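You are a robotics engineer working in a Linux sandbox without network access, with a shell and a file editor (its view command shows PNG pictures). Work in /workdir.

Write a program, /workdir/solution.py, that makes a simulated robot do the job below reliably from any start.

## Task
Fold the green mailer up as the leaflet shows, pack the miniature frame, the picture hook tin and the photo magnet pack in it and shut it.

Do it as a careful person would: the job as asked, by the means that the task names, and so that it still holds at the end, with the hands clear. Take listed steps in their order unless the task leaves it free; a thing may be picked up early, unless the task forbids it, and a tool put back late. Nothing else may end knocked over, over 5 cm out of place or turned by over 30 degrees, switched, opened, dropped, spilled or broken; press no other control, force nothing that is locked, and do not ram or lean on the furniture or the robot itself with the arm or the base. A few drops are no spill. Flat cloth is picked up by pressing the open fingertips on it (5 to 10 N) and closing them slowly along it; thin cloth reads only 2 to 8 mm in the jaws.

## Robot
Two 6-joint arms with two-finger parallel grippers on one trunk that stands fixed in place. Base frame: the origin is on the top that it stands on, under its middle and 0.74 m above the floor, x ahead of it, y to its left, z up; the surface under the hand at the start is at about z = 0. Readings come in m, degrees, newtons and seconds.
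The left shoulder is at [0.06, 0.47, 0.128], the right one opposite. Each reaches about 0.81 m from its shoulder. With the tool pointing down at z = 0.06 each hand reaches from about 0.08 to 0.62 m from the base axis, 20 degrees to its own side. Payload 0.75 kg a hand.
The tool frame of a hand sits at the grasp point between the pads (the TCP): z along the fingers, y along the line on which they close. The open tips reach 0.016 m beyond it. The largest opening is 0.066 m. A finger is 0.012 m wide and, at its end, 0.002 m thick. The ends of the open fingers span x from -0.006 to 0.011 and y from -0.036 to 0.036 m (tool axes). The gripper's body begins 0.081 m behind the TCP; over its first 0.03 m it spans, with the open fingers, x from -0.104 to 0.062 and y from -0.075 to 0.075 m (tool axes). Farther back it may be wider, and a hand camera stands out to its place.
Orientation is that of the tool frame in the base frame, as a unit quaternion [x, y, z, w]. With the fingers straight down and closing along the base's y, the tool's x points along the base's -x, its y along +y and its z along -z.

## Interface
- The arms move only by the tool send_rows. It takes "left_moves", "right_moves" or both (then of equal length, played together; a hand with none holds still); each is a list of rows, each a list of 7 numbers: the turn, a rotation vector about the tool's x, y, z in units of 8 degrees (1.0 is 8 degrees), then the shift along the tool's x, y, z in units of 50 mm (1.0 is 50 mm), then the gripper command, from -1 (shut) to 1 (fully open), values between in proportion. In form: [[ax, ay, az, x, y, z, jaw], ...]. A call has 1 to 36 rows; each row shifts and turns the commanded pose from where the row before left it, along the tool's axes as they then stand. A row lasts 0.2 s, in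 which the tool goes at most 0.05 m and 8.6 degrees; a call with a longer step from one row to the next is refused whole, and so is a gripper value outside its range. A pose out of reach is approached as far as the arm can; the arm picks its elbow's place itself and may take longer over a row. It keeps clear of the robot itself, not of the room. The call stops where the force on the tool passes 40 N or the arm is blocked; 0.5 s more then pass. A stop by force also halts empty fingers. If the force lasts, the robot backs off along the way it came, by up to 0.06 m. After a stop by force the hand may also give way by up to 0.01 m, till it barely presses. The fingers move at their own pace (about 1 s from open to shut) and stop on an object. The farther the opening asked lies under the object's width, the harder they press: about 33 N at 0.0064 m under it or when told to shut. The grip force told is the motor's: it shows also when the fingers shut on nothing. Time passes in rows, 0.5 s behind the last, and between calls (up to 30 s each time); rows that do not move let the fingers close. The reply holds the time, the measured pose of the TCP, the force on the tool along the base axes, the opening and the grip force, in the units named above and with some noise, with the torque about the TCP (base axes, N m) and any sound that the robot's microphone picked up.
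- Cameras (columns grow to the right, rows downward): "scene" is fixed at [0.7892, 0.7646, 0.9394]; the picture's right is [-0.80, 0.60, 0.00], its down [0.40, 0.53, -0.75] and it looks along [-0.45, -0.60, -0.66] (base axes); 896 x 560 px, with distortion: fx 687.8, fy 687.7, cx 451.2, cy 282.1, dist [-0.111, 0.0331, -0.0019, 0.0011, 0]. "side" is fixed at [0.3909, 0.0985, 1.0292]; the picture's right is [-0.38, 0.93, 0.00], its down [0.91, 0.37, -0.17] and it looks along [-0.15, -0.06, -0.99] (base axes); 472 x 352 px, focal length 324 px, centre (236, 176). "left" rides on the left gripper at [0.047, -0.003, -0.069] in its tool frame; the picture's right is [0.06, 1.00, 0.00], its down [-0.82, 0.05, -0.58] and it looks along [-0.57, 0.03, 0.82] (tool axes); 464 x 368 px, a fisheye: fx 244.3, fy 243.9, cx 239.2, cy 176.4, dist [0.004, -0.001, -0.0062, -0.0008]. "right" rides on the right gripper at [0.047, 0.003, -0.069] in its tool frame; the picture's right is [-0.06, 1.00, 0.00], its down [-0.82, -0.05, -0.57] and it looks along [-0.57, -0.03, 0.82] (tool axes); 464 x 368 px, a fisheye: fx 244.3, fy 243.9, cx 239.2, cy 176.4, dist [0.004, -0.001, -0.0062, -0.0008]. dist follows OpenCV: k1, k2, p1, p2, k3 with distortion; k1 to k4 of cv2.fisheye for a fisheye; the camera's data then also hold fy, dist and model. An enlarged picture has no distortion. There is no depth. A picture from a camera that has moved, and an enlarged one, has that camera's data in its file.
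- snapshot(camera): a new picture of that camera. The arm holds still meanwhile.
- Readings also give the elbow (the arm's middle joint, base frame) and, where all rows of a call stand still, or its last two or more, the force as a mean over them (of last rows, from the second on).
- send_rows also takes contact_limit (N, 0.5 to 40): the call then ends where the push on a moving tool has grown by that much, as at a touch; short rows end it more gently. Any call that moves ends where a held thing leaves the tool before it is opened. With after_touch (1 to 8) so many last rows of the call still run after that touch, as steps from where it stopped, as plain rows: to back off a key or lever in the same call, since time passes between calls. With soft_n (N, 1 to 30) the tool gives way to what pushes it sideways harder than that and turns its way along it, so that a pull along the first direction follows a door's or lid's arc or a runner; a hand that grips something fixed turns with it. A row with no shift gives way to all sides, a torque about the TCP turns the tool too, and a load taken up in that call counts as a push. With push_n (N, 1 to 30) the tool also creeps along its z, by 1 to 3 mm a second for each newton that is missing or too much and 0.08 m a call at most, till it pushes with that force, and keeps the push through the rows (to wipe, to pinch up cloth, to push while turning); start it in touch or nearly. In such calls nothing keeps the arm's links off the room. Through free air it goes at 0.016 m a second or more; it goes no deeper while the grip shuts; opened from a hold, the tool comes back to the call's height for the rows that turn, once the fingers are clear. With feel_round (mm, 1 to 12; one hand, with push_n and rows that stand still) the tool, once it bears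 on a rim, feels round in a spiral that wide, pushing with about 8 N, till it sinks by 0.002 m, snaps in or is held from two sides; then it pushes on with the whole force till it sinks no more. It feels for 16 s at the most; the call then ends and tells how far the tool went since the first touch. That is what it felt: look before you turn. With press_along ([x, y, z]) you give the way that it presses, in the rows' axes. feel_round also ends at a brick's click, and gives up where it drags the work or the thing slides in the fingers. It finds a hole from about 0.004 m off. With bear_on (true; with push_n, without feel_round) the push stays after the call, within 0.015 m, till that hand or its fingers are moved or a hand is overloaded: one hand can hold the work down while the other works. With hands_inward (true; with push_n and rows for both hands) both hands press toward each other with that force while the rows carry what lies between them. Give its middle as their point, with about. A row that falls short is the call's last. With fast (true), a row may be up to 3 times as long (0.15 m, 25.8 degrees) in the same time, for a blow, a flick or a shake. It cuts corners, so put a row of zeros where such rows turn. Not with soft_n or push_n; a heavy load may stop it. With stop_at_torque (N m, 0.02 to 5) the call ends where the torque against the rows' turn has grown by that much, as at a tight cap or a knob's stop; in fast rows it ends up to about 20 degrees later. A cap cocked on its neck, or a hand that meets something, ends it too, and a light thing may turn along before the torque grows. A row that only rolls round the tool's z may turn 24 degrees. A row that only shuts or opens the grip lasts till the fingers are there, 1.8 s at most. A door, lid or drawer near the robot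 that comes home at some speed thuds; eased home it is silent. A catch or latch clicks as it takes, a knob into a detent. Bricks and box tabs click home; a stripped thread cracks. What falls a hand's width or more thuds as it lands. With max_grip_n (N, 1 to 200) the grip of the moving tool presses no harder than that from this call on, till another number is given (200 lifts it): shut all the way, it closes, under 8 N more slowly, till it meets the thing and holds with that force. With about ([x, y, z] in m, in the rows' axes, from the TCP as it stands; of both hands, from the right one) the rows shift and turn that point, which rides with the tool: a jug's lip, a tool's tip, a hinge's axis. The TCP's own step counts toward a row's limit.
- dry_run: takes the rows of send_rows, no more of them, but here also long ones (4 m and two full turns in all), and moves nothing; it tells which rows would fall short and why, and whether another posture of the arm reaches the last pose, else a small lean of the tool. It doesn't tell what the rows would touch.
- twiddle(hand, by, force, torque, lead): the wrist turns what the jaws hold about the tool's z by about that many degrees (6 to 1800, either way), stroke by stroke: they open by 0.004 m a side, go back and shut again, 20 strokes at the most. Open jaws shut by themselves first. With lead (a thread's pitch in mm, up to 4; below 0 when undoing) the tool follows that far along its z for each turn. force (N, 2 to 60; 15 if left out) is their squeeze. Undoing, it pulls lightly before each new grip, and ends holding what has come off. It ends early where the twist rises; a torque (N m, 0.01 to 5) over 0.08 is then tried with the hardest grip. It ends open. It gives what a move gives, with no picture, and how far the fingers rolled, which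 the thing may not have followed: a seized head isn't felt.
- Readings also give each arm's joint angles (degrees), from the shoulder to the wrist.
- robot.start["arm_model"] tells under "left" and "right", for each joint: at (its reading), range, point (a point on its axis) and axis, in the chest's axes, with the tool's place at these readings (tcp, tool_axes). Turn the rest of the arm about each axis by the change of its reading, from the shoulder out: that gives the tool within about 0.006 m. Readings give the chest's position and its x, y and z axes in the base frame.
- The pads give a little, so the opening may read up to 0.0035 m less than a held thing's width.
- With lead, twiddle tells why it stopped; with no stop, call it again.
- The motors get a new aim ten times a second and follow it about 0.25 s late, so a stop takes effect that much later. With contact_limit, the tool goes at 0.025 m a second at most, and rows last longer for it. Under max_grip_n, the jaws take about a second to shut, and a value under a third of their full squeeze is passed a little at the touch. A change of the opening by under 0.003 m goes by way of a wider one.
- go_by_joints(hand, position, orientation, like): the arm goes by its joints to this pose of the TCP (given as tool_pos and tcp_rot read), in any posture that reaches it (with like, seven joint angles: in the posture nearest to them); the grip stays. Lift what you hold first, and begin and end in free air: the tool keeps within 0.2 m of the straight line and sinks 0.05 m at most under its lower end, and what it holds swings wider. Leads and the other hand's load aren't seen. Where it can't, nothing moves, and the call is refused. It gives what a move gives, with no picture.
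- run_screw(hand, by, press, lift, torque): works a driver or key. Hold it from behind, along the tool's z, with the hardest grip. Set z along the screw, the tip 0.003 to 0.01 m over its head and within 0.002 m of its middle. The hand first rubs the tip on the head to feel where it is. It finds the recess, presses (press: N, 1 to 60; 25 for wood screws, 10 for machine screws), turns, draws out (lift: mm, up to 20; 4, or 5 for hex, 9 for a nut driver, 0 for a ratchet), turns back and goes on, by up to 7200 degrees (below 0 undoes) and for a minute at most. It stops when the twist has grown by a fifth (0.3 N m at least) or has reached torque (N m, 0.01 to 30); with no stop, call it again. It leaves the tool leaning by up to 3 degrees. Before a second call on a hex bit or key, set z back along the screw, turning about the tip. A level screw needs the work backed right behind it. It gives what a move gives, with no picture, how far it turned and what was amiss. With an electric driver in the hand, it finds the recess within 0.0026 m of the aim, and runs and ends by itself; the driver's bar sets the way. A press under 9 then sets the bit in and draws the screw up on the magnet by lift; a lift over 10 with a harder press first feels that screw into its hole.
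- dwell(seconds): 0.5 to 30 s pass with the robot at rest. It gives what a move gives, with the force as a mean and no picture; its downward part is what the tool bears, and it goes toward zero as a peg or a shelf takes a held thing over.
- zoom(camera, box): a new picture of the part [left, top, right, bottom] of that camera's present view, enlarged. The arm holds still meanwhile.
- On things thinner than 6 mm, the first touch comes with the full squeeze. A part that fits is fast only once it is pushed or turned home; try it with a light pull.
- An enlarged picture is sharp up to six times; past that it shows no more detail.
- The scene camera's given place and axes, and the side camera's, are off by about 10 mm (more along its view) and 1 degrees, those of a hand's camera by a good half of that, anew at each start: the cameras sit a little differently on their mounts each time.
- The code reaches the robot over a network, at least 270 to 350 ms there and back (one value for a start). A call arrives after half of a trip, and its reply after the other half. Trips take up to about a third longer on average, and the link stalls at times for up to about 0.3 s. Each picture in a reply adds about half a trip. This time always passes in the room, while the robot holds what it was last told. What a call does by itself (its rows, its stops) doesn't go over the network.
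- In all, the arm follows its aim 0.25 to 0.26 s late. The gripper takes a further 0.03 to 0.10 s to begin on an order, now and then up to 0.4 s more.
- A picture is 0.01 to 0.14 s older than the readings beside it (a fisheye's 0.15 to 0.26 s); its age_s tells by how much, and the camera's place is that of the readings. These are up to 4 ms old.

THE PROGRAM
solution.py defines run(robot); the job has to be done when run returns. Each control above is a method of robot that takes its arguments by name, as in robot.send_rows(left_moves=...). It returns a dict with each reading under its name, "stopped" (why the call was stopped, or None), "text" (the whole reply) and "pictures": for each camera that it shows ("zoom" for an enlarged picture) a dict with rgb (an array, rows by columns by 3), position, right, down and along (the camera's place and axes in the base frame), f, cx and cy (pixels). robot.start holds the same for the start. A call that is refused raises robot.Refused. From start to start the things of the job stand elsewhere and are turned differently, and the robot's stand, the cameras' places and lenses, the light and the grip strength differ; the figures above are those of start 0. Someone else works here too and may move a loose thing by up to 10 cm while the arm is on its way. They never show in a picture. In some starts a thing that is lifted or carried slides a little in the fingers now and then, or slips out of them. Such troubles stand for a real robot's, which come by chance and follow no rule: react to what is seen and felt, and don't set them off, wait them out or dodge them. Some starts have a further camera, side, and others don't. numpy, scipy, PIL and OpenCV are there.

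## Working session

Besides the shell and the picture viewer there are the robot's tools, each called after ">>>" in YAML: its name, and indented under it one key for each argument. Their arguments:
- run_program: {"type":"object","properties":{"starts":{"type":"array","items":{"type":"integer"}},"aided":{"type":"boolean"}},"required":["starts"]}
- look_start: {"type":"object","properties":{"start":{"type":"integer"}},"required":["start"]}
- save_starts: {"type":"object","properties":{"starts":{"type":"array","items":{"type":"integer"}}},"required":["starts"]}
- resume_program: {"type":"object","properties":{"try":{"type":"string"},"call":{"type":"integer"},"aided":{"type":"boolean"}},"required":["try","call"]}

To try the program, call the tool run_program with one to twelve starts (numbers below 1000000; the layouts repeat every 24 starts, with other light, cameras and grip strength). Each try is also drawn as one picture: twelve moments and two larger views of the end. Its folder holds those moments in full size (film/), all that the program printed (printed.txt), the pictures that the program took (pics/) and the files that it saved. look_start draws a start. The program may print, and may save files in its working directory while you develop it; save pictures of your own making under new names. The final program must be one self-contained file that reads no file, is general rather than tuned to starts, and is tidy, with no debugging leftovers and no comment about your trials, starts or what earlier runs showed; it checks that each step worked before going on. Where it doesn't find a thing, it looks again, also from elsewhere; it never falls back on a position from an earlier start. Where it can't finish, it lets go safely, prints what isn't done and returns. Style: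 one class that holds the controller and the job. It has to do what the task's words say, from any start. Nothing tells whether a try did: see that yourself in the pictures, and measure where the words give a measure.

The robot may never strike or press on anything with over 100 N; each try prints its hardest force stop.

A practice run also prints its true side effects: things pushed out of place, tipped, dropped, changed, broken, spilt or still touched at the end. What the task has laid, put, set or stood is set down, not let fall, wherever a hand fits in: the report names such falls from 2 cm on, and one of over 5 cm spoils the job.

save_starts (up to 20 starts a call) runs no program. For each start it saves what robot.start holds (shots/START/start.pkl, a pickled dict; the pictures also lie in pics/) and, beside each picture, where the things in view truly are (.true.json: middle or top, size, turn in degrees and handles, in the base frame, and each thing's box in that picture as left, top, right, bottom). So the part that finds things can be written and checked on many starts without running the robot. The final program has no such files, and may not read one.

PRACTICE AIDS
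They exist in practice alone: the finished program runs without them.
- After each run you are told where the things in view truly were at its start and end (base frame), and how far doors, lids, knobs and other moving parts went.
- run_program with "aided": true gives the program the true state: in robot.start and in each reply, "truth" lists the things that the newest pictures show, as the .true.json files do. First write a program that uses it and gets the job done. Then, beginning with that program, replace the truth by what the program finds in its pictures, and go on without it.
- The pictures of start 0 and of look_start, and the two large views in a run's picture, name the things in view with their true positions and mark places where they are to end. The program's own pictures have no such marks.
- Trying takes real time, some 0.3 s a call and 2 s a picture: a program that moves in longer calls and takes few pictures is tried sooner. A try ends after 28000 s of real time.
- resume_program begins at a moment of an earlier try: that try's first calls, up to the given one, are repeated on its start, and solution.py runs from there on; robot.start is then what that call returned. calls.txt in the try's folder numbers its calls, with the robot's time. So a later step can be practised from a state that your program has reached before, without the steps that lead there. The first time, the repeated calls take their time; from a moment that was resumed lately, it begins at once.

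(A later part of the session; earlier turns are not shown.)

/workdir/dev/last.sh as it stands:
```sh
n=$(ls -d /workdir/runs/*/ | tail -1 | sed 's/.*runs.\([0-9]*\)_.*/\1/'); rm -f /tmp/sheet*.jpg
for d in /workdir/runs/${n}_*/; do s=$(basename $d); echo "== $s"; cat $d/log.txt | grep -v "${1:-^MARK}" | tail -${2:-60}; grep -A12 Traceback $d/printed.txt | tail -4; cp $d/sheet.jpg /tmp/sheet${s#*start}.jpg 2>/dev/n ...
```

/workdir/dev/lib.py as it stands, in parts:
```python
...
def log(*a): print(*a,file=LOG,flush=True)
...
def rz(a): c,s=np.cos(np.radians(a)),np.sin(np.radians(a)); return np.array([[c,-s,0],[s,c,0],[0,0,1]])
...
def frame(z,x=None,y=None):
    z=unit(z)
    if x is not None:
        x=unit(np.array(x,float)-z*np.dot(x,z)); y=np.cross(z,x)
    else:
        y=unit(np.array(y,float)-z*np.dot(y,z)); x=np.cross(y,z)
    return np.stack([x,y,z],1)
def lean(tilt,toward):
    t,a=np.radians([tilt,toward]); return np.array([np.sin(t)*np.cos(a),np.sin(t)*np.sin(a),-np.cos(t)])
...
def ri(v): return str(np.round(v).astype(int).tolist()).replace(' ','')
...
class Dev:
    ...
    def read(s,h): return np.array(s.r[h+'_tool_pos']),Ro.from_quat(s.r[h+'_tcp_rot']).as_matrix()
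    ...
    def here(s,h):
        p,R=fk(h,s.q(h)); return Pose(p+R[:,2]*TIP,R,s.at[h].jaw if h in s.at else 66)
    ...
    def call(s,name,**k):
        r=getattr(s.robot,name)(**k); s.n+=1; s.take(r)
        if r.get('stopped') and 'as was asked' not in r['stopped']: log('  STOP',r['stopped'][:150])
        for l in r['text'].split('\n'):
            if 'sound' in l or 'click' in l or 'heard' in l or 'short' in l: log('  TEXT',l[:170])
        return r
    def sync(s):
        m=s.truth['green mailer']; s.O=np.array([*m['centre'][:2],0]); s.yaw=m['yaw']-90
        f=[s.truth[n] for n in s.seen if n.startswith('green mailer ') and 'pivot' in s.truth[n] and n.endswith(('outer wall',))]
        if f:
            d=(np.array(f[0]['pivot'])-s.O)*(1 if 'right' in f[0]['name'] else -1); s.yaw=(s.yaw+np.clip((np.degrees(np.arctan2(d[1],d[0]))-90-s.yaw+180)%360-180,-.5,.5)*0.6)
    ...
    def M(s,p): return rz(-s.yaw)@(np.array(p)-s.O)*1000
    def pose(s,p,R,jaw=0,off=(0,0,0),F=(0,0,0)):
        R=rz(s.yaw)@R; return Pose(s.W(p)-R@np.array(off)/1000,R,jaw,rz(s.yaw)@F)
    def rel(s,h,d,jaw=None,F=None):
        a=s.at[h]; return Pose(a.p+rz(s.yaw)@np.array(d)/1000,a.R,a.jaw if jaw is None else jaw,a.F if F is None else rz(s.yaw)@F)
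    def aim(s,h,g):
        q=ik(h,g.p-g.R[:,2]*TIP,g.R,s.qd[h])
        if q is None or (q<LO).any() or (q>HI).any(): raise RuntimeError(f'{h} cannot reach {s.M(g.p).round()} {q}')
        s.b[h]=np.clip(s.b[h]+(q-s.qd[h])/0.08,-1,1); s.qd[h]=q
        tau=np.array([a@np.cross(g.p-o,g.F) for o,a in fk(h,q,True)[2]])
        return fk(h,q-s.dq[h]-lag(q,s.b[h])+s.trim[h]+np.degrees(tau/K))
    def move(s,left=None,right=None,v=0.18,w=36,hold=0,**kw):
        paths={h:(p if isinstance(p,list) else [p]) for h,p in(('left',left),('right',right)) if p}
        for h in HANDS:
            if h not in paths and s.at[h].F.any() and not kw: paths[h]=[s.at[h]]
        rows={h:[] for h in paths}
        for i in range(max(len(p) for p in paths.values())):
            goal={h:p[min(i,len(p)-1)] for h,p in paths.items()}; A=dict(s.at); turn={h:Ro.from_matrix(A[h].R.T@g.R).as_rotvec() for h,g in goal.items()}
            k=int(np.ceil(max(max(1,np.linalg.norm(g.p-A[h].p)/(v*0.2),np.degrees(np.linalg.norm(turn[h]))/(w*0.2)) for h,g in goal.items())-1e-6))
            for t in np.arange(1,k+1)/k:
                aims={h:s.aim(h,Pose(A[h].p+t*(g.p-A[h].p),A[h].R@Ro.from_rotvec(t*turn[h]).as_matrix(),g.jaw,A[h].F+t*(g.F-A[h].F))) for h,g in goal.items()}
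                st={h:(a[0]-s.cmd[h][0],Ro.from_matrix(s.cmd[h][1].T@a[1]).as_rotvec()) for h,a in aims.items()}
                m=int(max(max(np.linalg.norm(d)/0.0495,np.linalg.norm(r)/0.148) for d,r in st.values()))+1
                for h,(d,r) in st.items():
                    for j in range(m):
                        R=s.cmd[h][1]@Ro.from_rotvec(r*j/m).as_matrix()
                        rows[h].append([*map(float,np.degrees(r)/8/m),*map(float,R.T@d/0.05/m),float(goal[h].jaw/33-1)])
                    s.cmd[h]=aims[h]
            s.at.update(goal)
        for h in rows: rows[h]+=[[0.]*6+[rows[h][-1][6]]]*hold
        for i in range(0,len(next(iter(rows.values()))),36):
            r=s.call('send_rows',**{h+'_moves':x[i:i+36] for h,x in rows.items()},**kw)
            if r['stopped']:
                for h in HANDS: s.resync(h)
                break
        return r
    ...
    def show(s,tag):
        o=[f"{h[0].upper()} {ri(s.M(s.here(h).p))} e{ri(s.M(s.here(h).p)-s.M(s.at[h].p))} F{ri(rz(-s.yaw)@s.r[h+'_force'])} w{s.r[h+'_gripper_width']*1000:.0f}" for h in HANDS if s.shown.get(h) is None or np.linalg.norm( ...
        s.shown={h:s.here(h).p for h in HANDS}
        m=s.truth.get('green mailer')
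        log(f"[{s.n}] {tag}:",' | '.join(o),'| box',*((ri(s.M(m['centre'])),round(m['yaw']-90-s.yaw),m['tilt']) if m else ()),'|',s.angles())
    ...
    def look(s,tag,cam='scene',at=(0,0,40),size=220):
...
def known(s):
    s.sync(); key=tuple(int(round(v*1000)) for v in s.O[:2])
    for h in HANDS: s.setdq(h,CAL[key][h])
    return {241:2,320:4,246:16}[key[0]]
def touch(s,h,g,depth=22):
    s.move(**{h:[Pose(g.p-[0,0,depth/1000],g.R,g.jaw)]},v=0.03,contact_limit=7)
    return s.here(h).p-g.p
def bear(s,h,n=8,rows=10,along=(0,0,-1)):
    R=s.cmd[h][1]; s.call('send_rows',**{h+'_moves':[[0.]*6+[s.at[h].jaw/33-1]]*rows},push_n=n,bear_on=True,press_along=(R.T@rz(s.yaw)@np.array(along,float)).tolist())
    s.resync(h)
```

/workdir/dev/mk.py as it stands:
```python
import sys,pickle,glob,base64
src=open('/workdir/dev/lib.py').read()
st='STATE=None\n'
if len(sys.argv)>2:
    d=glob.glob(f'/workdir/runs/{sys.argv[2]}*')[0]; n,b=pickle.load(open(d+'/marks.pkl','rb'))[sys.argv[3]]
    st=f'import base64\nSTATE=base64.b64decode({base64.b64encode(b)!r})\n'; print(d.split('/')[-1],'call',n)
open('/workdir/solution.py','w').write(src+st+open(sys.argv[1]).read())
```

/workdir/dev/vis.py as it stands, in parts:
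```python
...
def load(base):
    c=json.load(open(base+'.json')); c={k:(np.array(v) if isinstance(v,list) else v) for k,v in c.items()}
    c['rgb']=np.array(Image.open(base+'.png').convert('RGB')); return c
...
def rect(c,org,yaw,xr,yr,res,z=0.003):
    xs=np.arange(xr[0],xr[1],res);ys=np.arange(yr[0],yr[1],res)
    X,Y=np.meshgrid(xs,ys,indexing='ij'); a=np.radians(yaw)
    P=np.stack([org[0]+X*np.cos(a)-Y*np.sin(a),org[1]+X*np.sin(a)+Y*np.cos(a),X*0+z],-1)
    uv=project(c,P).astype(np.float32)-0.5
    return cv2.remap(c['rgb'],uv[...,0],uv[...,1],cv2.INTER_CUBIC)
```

```bash
cd /workdir
sed -n 1,40p dev/vis.py
```

```text
import json,numpy as np,cv2
from PIL import Image
def load(base):
    c=json.load(open(base+'.json')); c={k:(np.array(v) if isinstance(v,list) else v) for k,v in c.items()}
    c['rgb']=np.array(Image.open(base+'.png').convert('RGB')); return c
def project(c,P):
    P=np.asarray(P,float); d=P-c['position']
    x=d@c['right'];y=d@c['down'];z=d@c['along']
    fy=c.get('fy',c['f']); m=c.get('model')
    if m=='fisheye':
        r=np.hypot(x,y)+1e-12; th=np.arctan2(r,z); k=c['dist']
        t=th*(1+k[0]*th**2+k[1]*th**4+k[2]*th**6+k[3]*th**8); a=x/r*t;b=y/r*t
    else:
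        a=x/z;b=y/z
        if m=='radial':
            k1,k2,p1,p2,k3=c['dist']; r2=a*a+b*b; s=1+k1*r2+k2*r2**2+k3*r2**3
            a,b=a*s+2*p1*a*b+p2*(r2+2*a*a), b*s+p1*(r2+2*b*b)+2*p2*a*b
    return np.stack([c['f']*a+c['cx'],fy*b+c['cy']],-1)
def rect(c,org,yaw,xr,yr,res,z=0.003):
    xs=np.arange(xr[0],xr[1],res);ys=np.arange(yr[0],yr[1],res)
    X,Y=np.meshgrid(xs,ys,indexing='ij'); a=np.radians(yaw)
    P=np.stack([org[0]+X*np.cos(a)-Y*np.sin(a),org[1]+X*np.sin(a)+Y*np.cos(a),X*0+z],-1)
    uv=project(c,P).astype(np.float32)-0.5
    return cv2.remap(c['rgb'],uv[...,0],uv[...,1],cv2.INTER_CUBIC)
```

```bash
cd /workdir; cat > dev/top.py <<'E'
import sys; sys.path.insert(0,'/workdir/dev')
from vis import *
import glob
T=[]
for s in range(24):
    c=load(f'/workdir/shots/{s}/pics/000_scene'); res=0.004
    im=rect(c,(0,0),0,(-0.3,0.7),(-0.64,0.64),res).copy()
    px=lambda x,y:(int((y+0.64)/res),int((x+0.3)/res))
    for x in(0,0.4,0.5): cv2.line(im,px(x,-0.64),px(x,0.64),(255,255,0) if x else (0,255,255),1)
    cv2.line(im,px(-0.3,0),px(0.7,0),(0,255,255),1)
    cv2.putText(im,str(s),(3,16),0,0.6,(255,0,0),2); T.append(im)
Image.fromarray(np.vstack([np.hstack(T[i:i+6]) for i in range(0,24,6)])).save('/tmp/top.jpg',quality=88)
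E
python3 dev/top.py
```

```text
(no output)
```

View /tmp/top.jpg

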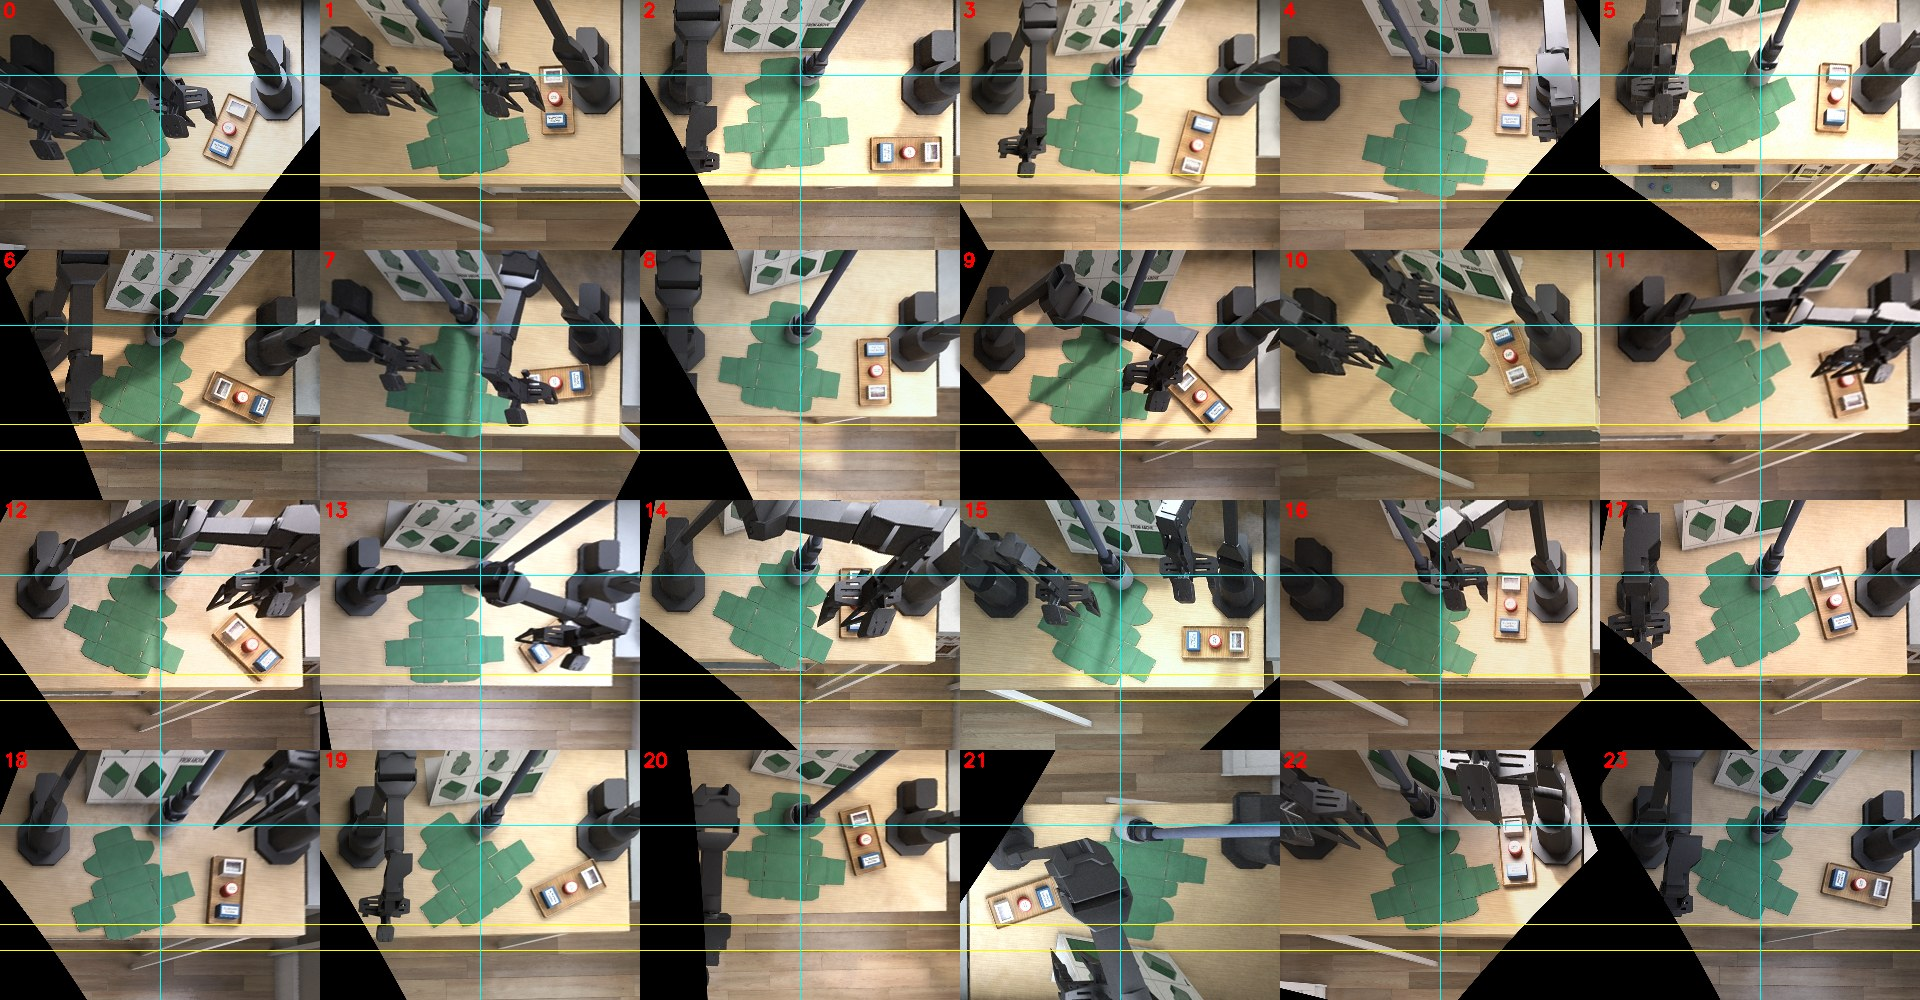

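```bash
cd /workdir; cat > dev/e9.py <<'E'
def run(robot):
    s=Dev(robot); st=known(s)
    Rl=frame(lean(35,-90),x=(-1,0,0)); gl=s.pose((-10,45,15),Rl); Y=-50
    def R(t): return frame(lean(t,180),x=(0,1,0))
    off=(0,np.sign(R(0)[0,1])*33,0)
    s.move(right=[s.pose((133,Y,120),R(12),66,off),s.pose((133,Y,12),R(12),66,off)],left=[s.pose((-10,45,120),Rl),gl]); s.show('hover')
    fw=lambda: (s.truth.get('green mailer front wall',{}).get('now'), round(s.here('right').p[2]*1000-z0,1), round(s.r['right_gripper_width']*1000,1), s.r['right_grasp_force'])
    first=True
    for t,grip,dn in((12,3,2),(12,6,2),(25,3,2),(12,1.5,2)):
        g=s.pose((132,Y,10),R(t),66,off); s.move(right=[g]); zt=10+touch(s,'right',g)[2]*1000; z0=s.here('right').p[2]*1000
        if first: bear(s,'left',10); s.show('bear'); s.look('set',at=(120,Y,10),size=70); first=False
        log('--',t,grip,'touch',round(zt,1))
        a=s.at['right']
        s.call('send_rows',right_moves=[[0]*6+[-1]]*6,max_grip_n=grip); s.at['right'].jaw=0; s.show('shut'); log(fw())
        s.look('shut','right')
        s.move(right=[s.rel('right',(0,0,11))],v=0.03); s.show('lift'); log(fw())
        s.call('dwell',seconds=3); log(fw())
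        s.look('lift','right')
        s.move(right=[s.rel('right',(3,0,2),jaw=66)],hold=4,max_grip_n=200); s.sync()
E
python3 dev/mk.py dev/e9.py
```

```text
(no output)
```

>>> run_program:
  starts: [2]
  aided: true

```text
start 2: the program ran to its end; ended at 79 s after 35 calls; force stops 0; side effects: gift mailer is still touched; picture: runs/017_start2/film.png
truly, at the start (base frame, m): green mailer middle [0.241, -0.077, 0.002], turned 94.0 degrees; miniature frame middle [0.311, 0.467, 0.013], turned -179.0 degrees; green mailer inside top [0.237, -0.077, 0.003], turned 94.0 degrees; picture hook tin middle [0.312, 0.382, 0.013], turned -179.0 degrees; photo magnet pack middle [0.313, 0.297, 0.013], turned -179.0 degrees; green mailer left inner wall middle [0.257, -0.282, 0.002], turned to 0.0 degrees (shut 90.0, open 0.0); gift tray middle [0.312, 0.382, 0.006], turned -179.0 degrees; green mailer left wall top middle [0.254, -0.244, 0.002], turned to 0.0 degrees (shut 90.0, open 0.0); green mailer left front ear middle [0.34, -0.185, 0.002], turned to -0.0 degrees (shut 90.0, open 0.0); green mailer left outer wall middle [0.251, -0.206, 0.002], turned to -0.0 degrees (shut 90.0, open 0.0); green mailer left back ear middle [0.159, -0.199, 0.002], turned to 0.0 degrees (shut 90.0, open 0.0)
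truly, at the end (base frame, m): green mailer middle [0.236, -0.083, 0.002], turned 91.0 degrees; miniature frame middle [0.311, 0.467, 0.013], turned -179.0 degrees; green mailer inside top [0.232, -0.083, 0.003], turned 91.0 degrees; picture hook tin middle [0.312, 0.382, 0.013], turned -179.0 degrees; photo magnet pack middle [0.313, 0.297, 0.013], turned -179.0 degrees; green mailer front wall middle [0.328, -0.081, 0.002], turned to 0.1 degrees (shut 90.0, open 0.0); green mailer right outer wall middle [0.234, 0.046, 0.002], turned to 0.0 degrees (shut 90.0, open 0.0); green mailer left front ear middle [0.329, -0.197, 0.002], turned to 0.1 degrees (shut 90.0, open 0.0); green mailer back wall middle [0.144, -0.085, 0.002], turned to 0.0 degrees (shut 90.0, open 0.0); green mailer right back ear middle [0.144, 0.03, 0.002], turned to 0.0 degrees (shut 90.0, open 0.0); green mailer right front ear middle [0.325, 0.034, 0.002], turned to 0.0 degrees (shut 90.0, open 0.0); green mailer right wall top middle [0.233, 0.085, 0.002], turned to -0.0 degrees (shut 90.0, open 0.0); green mailer left outer wall middle [0.239, -0.212, 0.002], turned to 0.0 degrees (shut 90.0, open 0.0); green mailer right inner wall middle [0.233, 0.123, 0.002], turned to -0.0 degrees (shut 90.0, open 0.0); green mailer left wall top middle [0.239, -0.251, 0.002], turned to -0.0 degrees (shut 90.0, open 0.0); green mailer lid middle [0.054, -0.086, 0.002], turned to -0.0 degrees (shut 90.0, open 0.0)
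truly, parts that move: green mailer left inner wall turns from 90 (shut) to 0 (open) degrees: 0 at the start, 0 to 0 on the way, 0 at the end; green mailer left wall top turns from 90 (shut) to 0 (open) degrees: 0 at the start, 0 to 0 on the way, -0 at the end; green mailer left front ear turns from 90 (shut) to 0 (open) degrees: -0 at the start, -0 to 0.1 on the way, 0.1 at the end; green mailer left outer wall turns from 90 (shut) to 0 (open) degrees: -0 at the start, -0 to 0.1 on the way, 0 at the end; green mailer left back ear turns from 90 (shut) to 0 (open) degrees: 0 at the start, 0 to 0 on the way, 0 at the end; green mailer front wall turns from 90 (shut) to 0 (open) degrees: 0 at the start, 0 to 0.1 on the way, 0.1 at the end; green mailer right outer wall turns from 90 (shut) to 0 (open) degrees: -0 at the start, -0 to -0 on the way, 0 at the end; green mailer back wall turns from 90 (shut) to 0 (open) degrees: -0 at the start, -0 to -0 on the way, 0 at the end
```

```bash
cd /workdir; bash dev/last.sh
```

```text
== 017_start2
[1] hover: L [-6,48,13] e[4,3,-2] F[0,-1,2] w0 | R [99,-48,20] e[-1,2,2] F[1,2,3] w66 | box [0,0,2] 0 0 | 
[4] bear: L [-4,43,7] e[0,0,0] F[0,6,12] w0 | R [98,-50,8] e[-1,-2,0] F[-1,-2,0] w66 | box [1,-3,2] 0 0 | 
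-- 12 3 touch 0.8
[6] shut:  | box [-1,-4,2] -1 0 | 
(0.0, np.float64(0.4), 0.0, 11.5)
[8] lift: R [98,-47,25] e[-1,1,6] F[1,0,-5] w0 | box [-1,-4,2] -1 0 | 
(0.0, np.float64(17.1), 0.0, 11.9)
(0.0, np.float64(19.0), 0.0, 11.9)
-- 12 6 touch 1.0
[14] shut: R [98,-51,9] e[-1,-3,1] F[1,0,1] w0 | box [-2,-1,2] -1 0 | 
(0.0, np.float64(0.7), 0.0, 12.4)
[16] lift: R [98,-49,25] e[0,0,6] F[0,0,-5] w0 | box [-2,-1,2] -1 0 | 
(0.0, np.float64(16.9), 0.0, 12.6)
(0.0, np.float64(18.3), 0.0, 12.3)
-- 25 3 touch 1.6
[22] shut: R [99,-50,16] e[-2,-2,0] F[-1,-1,0] w0 | box [-1,0,2] 0 0 | 
(0.1, np.float64(0.5), 0.0, 7.2)
[24] lift: R [100,-48,33] e[-1,1,7] F[0,0,-5] w0 | box [-1,0,2] 0 0 | 
(0.1, np.float64(17.6), 0.0, 7.0)
(0.1, np.float64(19.7), 0.0, 7.4)
-- 12 1.5 touch 0.8
[30] shut: R [100,-54,9] e[4,-5,1] F[0,-2,0] w52 | box [-2,-1,2] -1 0 | 
(0.1, np.float64(1.1), 51.6, 1.2)
[32] lift: R [96,-48,26] e[0,2,7] F[-1,-2,-5] w38 | box [-2,-1,2] -1 0 | 
(0.1, np.float64(18.2), 38.4, 0.0)
(0.1, np.float64(20.5), 0.0, 1.5)
```

View /tmp/sheet.jpg

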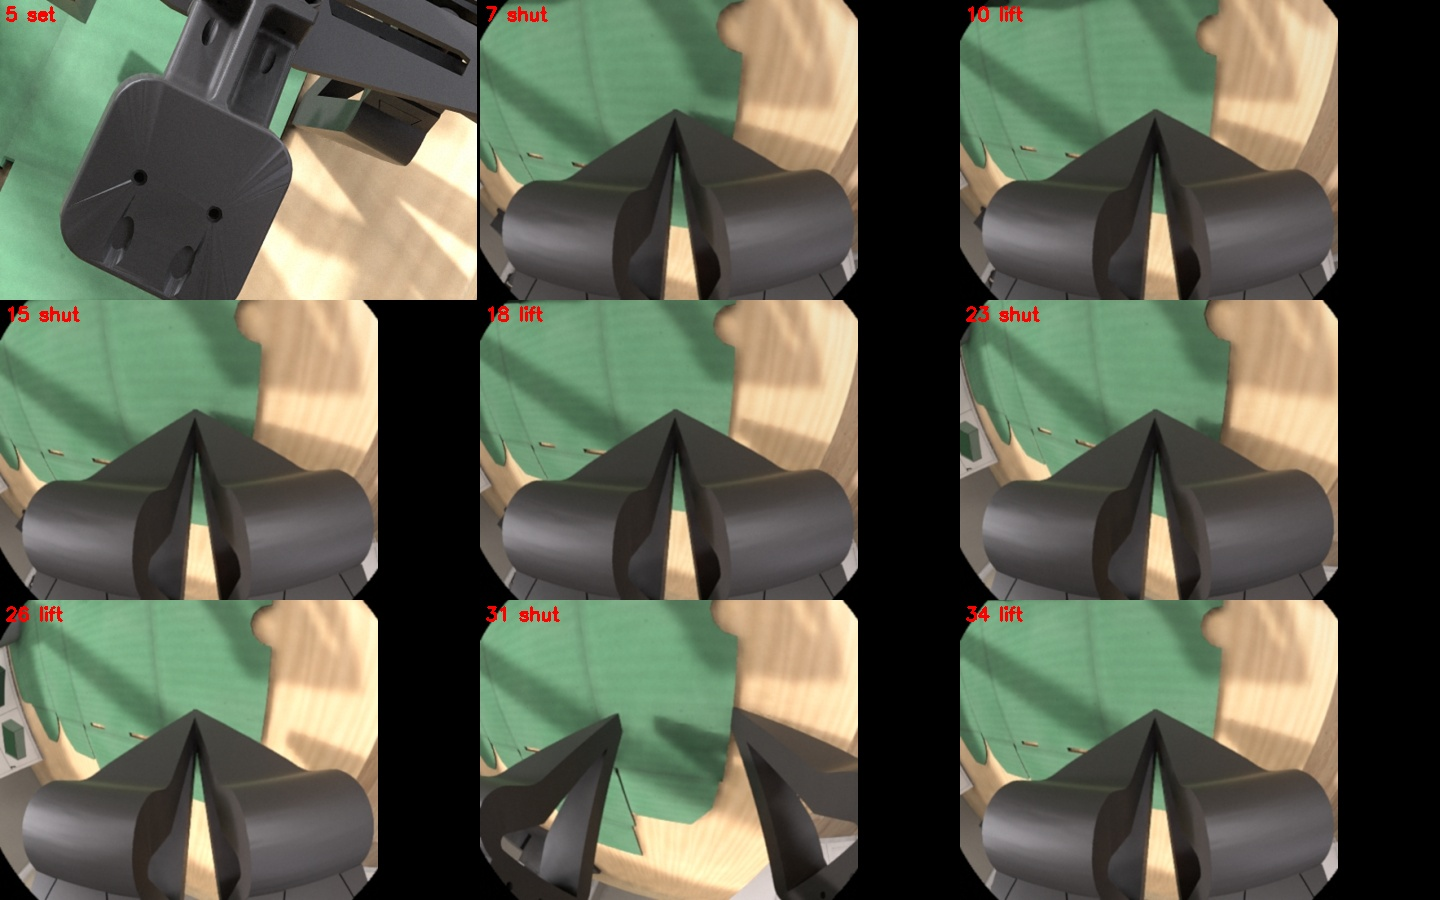

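```bash
cd /workdir; cat > dev/e9.py <<'E'
def run(robot):
    s=Dev(robot); st=known(s)
    Rl=frame(lean(35,-90),x=(-1,0,0)); gl=s.pose((-10,25,15),Rl); Y=-40
    def R(t): return frame(lean(t,180),x=(0,1,0))
    off=(0,np.sign(R(0)[0,1])*33,0)
    s.move(right=[s.pose((133,Y,120),R(12),66,off),s.pose((133,Y,12),R(12),66,off)],left=[s.pose((-10,25,120),Rl),gl]); s.show('hover')
    def fw(tag):
        a=s.here('right'); p=s.M(a.p+a.R@np.array(off)/1000)
        log(tag,'tip',np.round(p-[0,0,zt],1).tolist(),'edge z',round(71*np.sin(np.radians(s.truth['green mailer front wall']['now'])),1),'F',ri(rz(-s.yaw)@s.r['right_force']),'box',ri(s.M(s.truth['green mailer']['centre'])))
    bear(s,'left',12)
    for t,pre in((10,8),(25,8),(10,16),(38,8)):
        s.sync(); g=s.pose((131,Y,10),R(t),66,off); s.move(right=[g]); zt=10+touch(s,'right',g)[2]*1000
        log('--',t,pre,'touch',round(zt,1))
        P=lambda x,z,F=(0,0,0): s.pose((x,Y,zt+z),R(t),66,off,F)
        s.move(right=[P(131,0,(0,0,-3)),P(127.5-pre,0,(0,0,-3))],v=.03); fw('pre')
        s.move(right=[P(127.5-pre,0,(0,0,-f)) for f in(2.5,2,1.5,1,.5,0)],v=.03); fw('unload')
        for z in(2,5,9):
            s.move(right=[P(127.5-pre,z)],v=.01); fw(f'z{z}')
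        s.call('dwell',seconds=2); fw('dwell')
        s.look('lift','right')
        s.move(right=[P(135,15)],v=.05); fw('off')
E
python3 dev/mk.py dev/e9.py
```

```text
(no output)
```

>>> run_program:
  starts: [2]
  aided: true

```text
start 2: the program ran to its end; ended at 69 s after 42 calls; force stops 0; side effects: gift mailer is still touched; picture: runs/018_start2/film.png
truly, at the start (base frame, m): green mailer middle [0.241, -0.077, 0.002], turned 94.0 degrees; miniature frame middle [0.311, 0.467, 0.013], turned -179.0 degrees; green mailer inside top [0.237, -0.077, 0.003], turned 94.0 degrees; picture hook tin middle [0.312, 0.382, 0.013], turned -179.0 degrees; photo magnet pack middle [0.313, 0.297, 0.013], turned -179.0 degrees; green mailer left inner wall middle [0.257, -0.282, 0.002], turned to 0.0 degrees (shut 90.0, open 0.0); gift tray middle [0.312, 0.382, 0.006], turned -179.0 degrees; green mailer left wall top middle [0.254, -0.244, 0.002], turned to 0.0 degrees (shut 90.0, open 0.0); green mailer left front ear middle [0.34, -0.185, 0.002], turned to -0.0 degrees (shut 90.0, open 0.0); green mailer left outer wall middle [0.251, -0.206, 0.002], turned to -0.0 degrees (shut 90.0, open 0.0); green mailer left back ear middle [0.159, -0.199, 0.002], turned to 0.0 degrees (shut 90.0, open 0.0)
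truly, at the end (base frame, m): green mailer middle [0.242, -0.083, 0.002], turned 94.0 degrees; miniature frame middle [0.311, 0.467, 0.013], turned -179.0 degrees; green mailer inside top [0.238, -0.083, 0.003], turned 94.0 degrees; picture hook tin middle [0.312, 0.382, 0.013], turned -179.0 degrees; photo magnet pack middle [0.313, 0.297, 0.013], turned -179.0 degrees; green mailer front wall middle [0.333, -0.076, 0.002], turned to 0.0 degrees (shut 90.0, open 0.0); green mailer back wall middle [0.15, -0.089, 0.002], turned to 0.0 degrees (shut 90.0, open 0.0); green mailer right outer wall middle [0.233, 0.046, 0.002], turned to 0.0 degrees (shut 90.0, open 0.0); green mailer left front ear middle [0.341, -0.191, 0.002], turned to 0.0 degrees (shut 90.0, open 0.0); green mailer right back ear middle [0.143, 0.026, 0.002], turned to 0.0 degrees (shut 90.0, open 0.0); green mailer right front ear middle [0.324, 0.039, 0.002], turned to 0.0 degrees (shut 90.0, open 0.0); green mailer right wall top middle [0.23, 0.085, 0.002], turned to -0.0 degrees (shut 90.0, open 0.0); green mailer left outer wall middle [0.251, -0.211, 0.002], turned to 0.0 degrees (shut 90.0, open 0.0); green mailer left back ear middle [0.16, -0.204, 0.002], turned to 0.0 degrees (shut 90.0, open 0.0); green mailer right inner wall middle [0.227, 0.123, 0.002], turned to -0.0 degrees (shut 90.0, open 0.0); green mailer lid middle [0.06, -0.096, 0.002], turned to -0.0 degrees (shut 90.0, open 0.0)
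truly, parts that move: green mailer left inner wall turns from 90 (shut) to 0 (open) degrees: 0 at the start, 0 to 0 on the way, 0 at the end; green mailer left wall top turns from 90 (shut) to 0 (open) degrees: 0 at the start, 0 to 0 on the way, -0 at the end; green mailer left front ear turns from 90 (shut) to 0 (open) degrees: -0 at the start, -0 to -0 on the way, 0 at the end; green mailer left outer wall turns from 90 (shut) to 0 (open) degrees: -0 at the start, -0 to -0 on the way, 0 at the end; green mailer left back ear turns from 90 (shut) to 0 (open) degrees: 0 at the start, 0 to 0 on the way, 0 at the end; green mailer front wall turns from 90 (shut) to 0 (open) degrees: 0 at the start, 0 to 0.1 on the way, 0 at the end; green mailer back wall turns from 90 (shut) to 0 (open) degrees: -0 at the start, -0 to -0 on the way, 0 at the end; green mailer right outer wall turns from 90 (shut) to 0 (open) degrees: -0 at the start, -0 to -0 on the way, 0 at the end
```

```bash
cd /workdir; bash dev/last.sh
```

```text
== 018_start2
[1] hover: L [-7,28,12] e[3,3,-3] F[0,-1,2] w0 | R [100,-39,20] e[-1,1,1] F[1,2,3] w66 | box [0,0,2] 0 0 | 
-- 10 8 touch 0.7
pre tip [118.0, -38.1, 2.9] edge z 0.0 F [10,8,-2] box [0,0,2]
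unload tip [116.5, -36.1, 4.6] edge z 0.0 F [9,9,-2] box [0,0,2]
z2 tip [115.5, -36.8, 6.0] edge z 0.0 F [2,2,-6] box [0,0,2]
z5 tip [117.8, -34.8, 10.7] edge z 0.0 F [0,0,-5] box [0,0,2]
z9 tip [117.0, -35.1, 14.6] edge z 0.0 F [1,0,-5] box [0,0,2]
dwell tip [117.4, -34.6, 15.9] edge z 0.0 F [1,2,-6] box [0,0,2]
off tip [134.0, -37.3, 20.2] edge z 0.0 F [-9,-6,0] box [0,0,2]
-- 25 8 touch 1.3
pre tip [120.5, -40.6, 2.8] edge z 0.0 F [11,9,-3] box [0,0,2]
unload tip [115.7, -38.1, 4.2] edge z 0.0 F [0,-1,-4] box [0,0,2]
z2 tip [116.6, -37.3, 7.5] edge z 0.0 F [0,1,-5] box [0,0,2]
z5 tip [117.9, -36.1, 11.7] edge z 0.0 F [2,2,-5] box [0,0,2]
z9 tip [117.9, -36.0, 15.2] edge z 0.0 F [3,1,-5] box [0,0,2]
dwell tip [118.3, -35.4, 16.3] edge z 0.0 F [2,2,-5] box [0,0,2]
off tip [133.6, -38.4, 20.0] edge z 0.0 F [-9,-8,0] box [0,0,2]
-- 10 16 touch 1.1
pre tip [110.3, -39.3, 2.3] edge z 0.0 F [8,8,-2] box [0,0,2]
unload tip [107.8, -37.3, 4.3] edge z 0.0 F [5,6,-3] box [0,0,2]
z2 tip [107.8, -37.3, 6.3] edge z 0.0 F [0,0,-5] box [0,0,2]
z5 tip [109.0, -36.1, 10.9] edge z 0.0 F [0,0,-6] box [0,0,2]
z9 tip [108.6, -36.6, 15.1] edge z 0.0 F [1,1,-5] box [0,0,2]
dwell tip [109.1, -35.9, 16.1] edge z 0.0 F [1,2,-4] box [0,0,2]
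off tip [133.6, -38.0, 20.3] edge z 0.0 F [-8,-6,-1] box [0,0,2]
-- 38 8 touch 1.6
pre tip [121.8, -41.1, 3.7] edge z 0.0 F [12,10,-3] box [0,0,2]
unload tip [117.3, -38.1, 7.3] edge z 0.0 F [2,1,-4] box [0,0,2]
z2 tip [117.1, -37.9, 9.6] edge z 0.0 F [1,0,-5] box [0,0,2]
z5 tip [117.6, -36.7, 12.8] edge z 0.0 F [1,1,-5] box [0,0,2]
z9 tip [117.2, -36.7, 16.6] edge z 0.0 F [2,1,-5] box [0,0,2]
dwell tip [117.7, -36.4, 17.9] edge z 0.0 F [3,1,-4] box [0,0,2]
off tip [134.7, -39.0, 21.9] edge z 0.0 F [-12,-9,-1] box [0,-1,2]
```

```bash
cd /workdir; python3 - <<'E'
p='/workdir/dev/lib.py'; t=open(p).read()
t=t.replace("s.b[h]=np.clip(s.b[h]+(q-s.qd[h])/0.08,-1,1); s.qd[h]=q","s.b[h]=np.clip(s.b[h]+(q-s.qd[h])/0.08*(not s.raw),-1,1); s.qd[h]=q")
t=t.replace("def move(s,left=None,right=None,v=0.18,w=36,hold=0,**kw):","def move(s,left=None,right=None,v=0.18,w=36,hold=0,raw=False,**kw):\n        s.raw=raw")
open(p,'w').write(t)
t=open('/workdir/dev/e9.py').read()
a=t.index("    for t,pre in")
t=t[:a]+'''    for t,pre in((10,10),(25,10),(10,18),(38,10)):
        s.sync(); g=s.pose((131,Y,10),R(t),66,off); s.move(right=[g]); zt=10+touch(s,'right',g)[2]*1000
        log('--',t,pre,'touch',round(zt,1))
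        P=lambda x,z,F=(0,0,0): s.pose((x,Y,zt+z),R(t),66,off,F)
        s.move(right=[P(131,-8),P(127.5-pre,-8)],v=.03,raw=True); fw('pre')
        for z in(-2,4,9,14):
            s.move(right=[P(127.5-pre,z)],v=.01,raw=True); fw(f'z{z}')
        s.call('dwell',seconds=2); fw('dwell')
        s.look('lift','right')
        s.move(right=[P(135,15)],v=.05); fw('off')
'''
open('/workdir/dev/e9.py','w').write(t)
E
python3 dev/mk.py dev/e9.py
```

```text
(no output)
```

>>> run_program:
  starts: [2]
  aided: true

```text
start 2: the program ran to its end; ended at 71 s after 42 calls; force stops 0; side effects: gift mailer is still touched; picture: runs/019_start2/film.png
truly, at the start (base frame, m): green mailer middle [0.241, -0.077, 0.002], turned 94.0 degrees; miniature frame middle [0.311, 0.467, 0.013], turned -179.0 degrees; green mailer inside top [0.237, -0.077, 0.003], turned 94.0 degrees; picture hook tin middle [0.312, 0.382, 0.013], turned -179.0 degrees; photo magnet pack middle [0.313, 0.297, 0.013], turned -179.0 degrees; green mailer left inner wall middle [0.257, -0.282, 0.002], turned to 0.0 degrees (shut 90.0, open 0.0); gift tray middle [0.312, 0.382, 0.006], turned -179.0 degrees; green mailer left wall top middle [0.254, -0.244, 0.002], turned to 0.0 degrees (shut 90.0, open 0.0); green mailer left front ear middle [0.34, -0.185, 0.002], turned to -0.0 degrees (shut 90.0, open 0.0); green mailer left outer wall middle [0.251, -0.206, 0.002], turned to -0.0 degrees (shut 90.0, open 0.0); green mailer left back ear middle [0.159, -0.199, 0.002], turned to 0.0 degrees (shut 90.0, open 0.0)
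truly, at the end (base frame, m): green mailer middle [0.23, -0.087, 0.002], turned 87.0 degrees; miniature frame middle [0.311, 0.467, 0.013], turned -179.0 degrees; green mailer inside top [0.226, -0.087, 0.003], turned 87.0 degrees; picture hook tin middle [0.312, 0.382, 0.013], turned -179.0 degrees; photo magnet pack middle [0.313, 0.297, 0.013], turned -179.0 degrees; green mailer front wall middle [0.322, -0.092, 0.002], turned to 0.1 degrees (shut 90.0, open 0.0); green mailer back wall middle [0.138, -0.083, 0.002], turned to 0.0 degrees (shut 90.0, open 0.0); green mailer right outer wall middle [0.237, 0.041, 0.002], turned to 0.0 degrees (shut 90.0, open 0.0); green mailer left front ear middle [0.314, -0.207, 0.002], turned to 0.0 degrees (shut 90.0, open 0.0); green mailer right back ear middle [0.146, 0.032, 0.002], turned to 0.0 degrees (shut 90.0, open 0.0); green mailer right front ear middle [0.327, 0.023, 0.002], turned to 0.0 degrees (shut 90.0, open 0.0); green mailer right wall top middle [0.239, 0.08, 0.002], turned to -0.0 degrees (shut 90.0, open 0.0); green mailer left outer wall middle [0.223, -0.216, 0.002], turned to 0.1 degrees (shut 90.0, open 0.0); green mailer left back ear middle [0.133, -0.198, 0.002], turned to 0.0 degrees (shut 90.0, open 0.0); green mailer right inner wall middle [0.241, 0.118, 0.002], turned to -0.0 degrees (shut 90.0, open 0.0); green mailer lid middle [0.048, -0.078, 0.002], turned to -0.0 degrees (shut 90.0, open 0.0)
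truly, parts that move: green mailer left inner wall turns from 90 (shut) to 0 (open) degrees: 0 at the start, 0 to 0 on the way, 0 at the end; green mailer left wall top turns from 90 (shut) to 0 (open) degrees: 0 at the start, 0 to 0 on the way, -0 at the end; green mailer left front ear turns from 90 (shut) to 0 (open) degrees: -0 at the start, -0 to -0 on the way, 0 at the end; green mailer left outer wall turns from 90 (shut) to 0 (open) degrees: -0 at the start, -0 to 0.1 on the way, 0.1 at the end; green mailer left back ear turns from 90 (shut) to 0 (open) degrees: 0 at the start, 0 to 0 on the way, 0 at the end; green mailer front wall turns from 90 (shut) to 0 (open) degrees: 0 at the start, 0 to 10.4 on the way, 0.1 at the end; green mailer back wall turns from 90 (shut) to 0 (open) degrees: -0 at the start, -0 to -0 on the way, 0 at the end; green mailer right outer wall turns from 90 (shut) to 0 (open) degrees: -0 at the start, -0 to -0 on the way, 0 at the end
```

```bash
cd /workdir; bash dev/last.sh
```

```text
== 019_start2
[1] hover: L [-8,28,12] e[2,3,-3] F[0,-1,2] w0 | R [101,-39,20] e[0,1,1] F[1,2,3] w66 | box [0,0,2] 0 0 | 
-- 10 10 touch 0.4
pre tip [128.2, -38.9, 0.2] edge z 0.0 F [11,7,3] box [0,0,2]
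z-2 tip [126.2, -40.0, 0.3] edge z 0.1 F [12,9,-4] box [-1,-1,2]
z4 tip [124.4, -42.2, 3.4] edge z 3.0 F [7,3,-5] box [-2,-2,2]
z9 tip [116.7, -38.5, 6.8] edge z 1.4 F [3,4,-4] box [-3,-2,2]
z14 tip [115.4, -39.3, 10.2] edge z 1.4 F [1,1,-5] box [-3,-2,2]
dwell tip [115.7, -39.0, 11.3] edge z 1.4 F [1,1,-5] box [-2,-2,2]
off tip [135.0, -38.2, 20.6] edge z 1.4 F [-8,-7,0] box [-2,-2,2]
-- 25 10 touch 1.2
pre tip [126.3, -39.8, -0.2] edge z 1.4 F [15,10,1] box [-1,0,2]
z-2 tip [124.6, -41.6, -0.0] edge z 1.5 F [12,8,-3] box [-2,-1,2]
z4 tip [123.5, -43.3, 3.9] edge z 5.3 F [12,7,-5] box [-3,-1,2]
z9 tip [121.7, -45.0, 6.5] edge z 7.9 F [7,4,-6] box [-4,-2,2]
z14 tip [120.5, -46.0, 9.8] edge z 11.2 F [5,2,-8] box [-5,-2,2]
dwell tip [120.3, -46.2, 11.1] edge z 12.7 F [4,1,-7] box [-5,-2,2]
off tip [132.5, -39.2, 20.2] edge z 0.0 F [-9,-7,0] box [-5,-2,2]
-- 10 18 touch 1.2
pre tip [124.6, -41.4, -0.6] edge z 0.0 F [13,8,2] box [-2,-1,2]
z-2 tip [122.1, -43.9, -0.4] edge z 0.0 F [11,6,-4] box [-4,-2,2]
z4 tip [114.0, -41.3, 3.9] edge z 1.4 F [5,5,-3] box [-5,-2,2]
z9 tip [105.1, -37.6, 6.8] edge z 1.4 F [2,3,-5] box [-5,-2,2]
z14 tip [103.9, -38.5, 10.7] edge z 1.4 F [1,1,-6] box [-5,-2,2]
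dwell tip [104.6, -38.2, 12.1] edge z 1.4 F [1,1,-5] box [-5,-2,2]
off tip [132.4, -37.7, 19.4] edge z 1.4 F [-7,-7,0] box [-5,-2,2]
-- 38 10 touch 1.7
pre tip [127.1, -41.5, -0.1] edge z 0.7 F [14,9,1] box [0,0,2]
z-2 tip [126.8, -43.4, 0.3] edge z 0.9 F [14,8,-5] box [-1,0,2]
z4 tip [115.7, -39.3, 4.0] edge z 0.1 F [6,6,-4] box [-1,0,2]
z9 tip [114.6, -40.4, 7.9] edge z 0.1 F [1,1,-6] box [-1,0,2]
z14 tip [114.4, -40.6, 12.2] edge z 0.1 F [0,1,-6] box [-1,0,2]
dwell tip [114.9, -40.3, 13.4] edge z 0.1 F [1,2,-5] box [-1,0,2]
off tip [135.1, -39.4, 21.0] edge z 0.1 F [-9,-7,2] box [-1,0,2]
```

```bash
cd /workdir; cat > dev/e9.py <<'E'
def run(robot):
    s=Dev(robot); st=known(s)
    Rl=frame(lean(35,-90),x=(-1,0,0)); gl=s.pose((20,30,15),Rl); Y=-25
    def R(t): return frame(lean(t,180),x=(0,1,0))
    off=(0,np.sign(R(0)[0,1])*33,0)
    s.move(right=[s.pose((133,Y,120),R(12),66,off),s.pose((133,Y,12),R(12),66,off)],left=[s.pose((20,30,120),Rl),gl]); s.show('hover')
    def tip(): a=s.here('right'); return s.M(a.p+a.R@np.array(off)/1000)
    def ez(): return 71*np.sin(np.radians(s.truth['green mailer front wall']['now']))
    def edge():
        f=s.truth['green mailer front wall']; ax=np.array(f['axis']); n=np.array([-ax[1],ax[0],0]); n*=np.sign(n[0]); a=s.here('right')
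        return (a.p+a.R@np.array(off)/1000-f['pivot'])@n*1000-71
    bear(s,'left',14)
    for t,pre in((6,3),(15,3),(25,3),(6,6),(15,6),(25,6),(35,3),(35,6),(15,0),(25,0),(45,3),(15,10)):
        s.sync(); g=s.pose((122,Y,10),R(t),66,off); s.move(right=[g]); zc=10+touch(s,'right',g)[2]*1000
        s.move(right=[s.pose((122,Y,12),R(t),66,off)]); g=s.pose((132,Y,10),R(t),66,off); s.move(right=[g]); zt=10+touch(s,'right',g)[2]*1000
        P=lambda x,z: s.pose((x,Y,zt+z),R(t),66,off)
        s.move(right=[P(132,-7),P(119,-7),P(119,-3)],v=.03,raw=True); x=tip()[0]; o=[f'card {zc-zt:.1f} gap {edge():.1f} e0 {ez():.1f}']
        s.move(right=[P(x-pre,-3)],raw=True)
        for z in(1,4,7,10,14):
            s.move(right=[P(x-pre,z)],v=.015,raw=True); o.append(f'{tip()[2]-zt:.1f}/{ez():.1f}/{edge():.0f}/{(rz(-s.yaw)@s.r["right_force"])[0]:.0f}')
            if edge()<-4: break
        log(t,pre,*o)
        s.move(right=[P(135,15)],v=.05)
E
python3 dev/mk.py dev/e9.py
```

```text
(no output)
```

>>> run_program:
  starts: [2]
  aided: true

```text
start 2: the program ran to its end; ended at 190 s after 135 calls; force stops 0; side effects: gift mailer is still touched; picture: runs/020_start2/film.png
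truly, at the start (base frame, m): green mailer middle [0.241, -0.077, 0.002], turned 94.0 degrees; miniature frame middle [0.311, 0.467, 0.013], turned -179.0 degrees; green mailer inside top [0.237, -0.077, 0.003], turned 94.0 degrees; picture hook tin middle [0.312, 0.382, 0.013], turned -179.0 degrees; photo magnet pack middle [0.313, 0.297, 0.013], turned -179.0 degrees; green mailer left inner wall middle [0.257, -0.282, 0.002], turned to 0.0 degrees (shut 90.0, open 0.0); gift tray middle [0.312, 0.382, 0.006], turned -179.0 degrees; green mailer left wall top middle [0.254, -0.244, 0.002], turned to 0.0 degrees (shut 90.0, open 0.0); green mailer left front ear middle [0.34, -0.185, 0.002], turned to -0.0 degrees (shut 90.0, open 0.0); green mailer left outer wall middle [0.251, -0.206, 0.002], turned to -0.0 degrees (shut 90.0, open 0.0); green mailer left back ear middle [0.159, -0.199, 0.002], turned to 0.0 degrees (shut 90.0, open 0.0)
truly, at the end (base frame, m): green mailer middle [0.235, -0.085, 0.002], turned 89.0 degrees; miniature frame middle [0.311, 0.467, 0.013], turned -179.0 degrees; green mailer inside top [0.231, -0.085, 0.003], turned 89.0 degrees; picture hook tin middle [0.312, 0.382, 0.013], turned -179.0 degrees; photo magnet pack middle [0.313, 0.297, 0.013], turned -179.0 degrees; green mailer front wall middle [0.326, -0.087, 0.002], turned to 0.3 degrees (shut 90.0, open 0.0); green mailer right outer wall middle [0.237, 0.044, 0.002], turned to 0.0 degrees (shut 90.0, open 0.0); green mailer left front ear middle [0.323, -0.202, 0.002], turned to 0.0 degrees (shut 90.0, open 0.0); green mailer right front ear middle [0.327, 0.028, 0.002], turned to 0.0 degrees (shut 90.0, open 0.0); green mailer back wall middle [0.142, -0.083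, 0.002], turned to 0.0 degrees (shut 90.0, open 0.0); green mailer right wall top middle [0.238, 0.083, 0.002], turned to -0.0 degrees (shut 90.0, open 0.0); green mailer right back ear middle [0.146, 0.032, 0.002], turned to 0.0 degrees (shut 90.0, open 0.0); green mailer left outer wall middle [0.232, -0.214, 0.002], turned to 0.1 degrees (shut 90.0, open 0.0); green mailer right inner wall middle [0.239, 0.121, 0.002], turned to -0.0 degrees (shut 90.0, open 0.0); green mailer left wall top middle [0.231, -0.253, 0.002], turned to -0.0 degrees (shut 90.0, open 0.0); green mailer left back ear middle [0.142, -0.199, 0.002], turned to 0.1 degrees (shut 90.0, open 0.0)
truly, parts that move: green mailer left inner wall turns from 90 (shut) to 0 (open) degrees: 0 at the start, 0 to 0 on the way, 0 at the end; green mailer left wall top turns from 90 (shut) to 0 (open) degrees: 0 at the start, 0 to 0 on the way, -0 at the end; green mailer left front ear turns from 90 (shut) to 0 (open) degrees: -0 at the start, -0 to -0 on the way, 0 at the end; green mailer left outer wall turns from 90 (shut) to 0 (open) degrees: -0 at the start, -0 to 0.1 on the way, 0.1 at the end; green mailer left back ear turns from 90 (shut) to 0 (open) degrees: 0 at the start, 0 to 0.1 on the way, 0.1 at the end; green mailer front wall turns from 90 (shut) to 0 (open) degrees: 0 at the start, 0 to 2.7 on the way, 0.3 at the end; green mailer right outer wall turns from 90 (shut) to 0 (open) degrees: -0 at the start, -0 to -0 on the way, 0 at the end; green mailer right front ear turns from 90 (shut) to 0 (open) degrees: -0 at the start, -0 to -0 on the way, 0 at the end
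```

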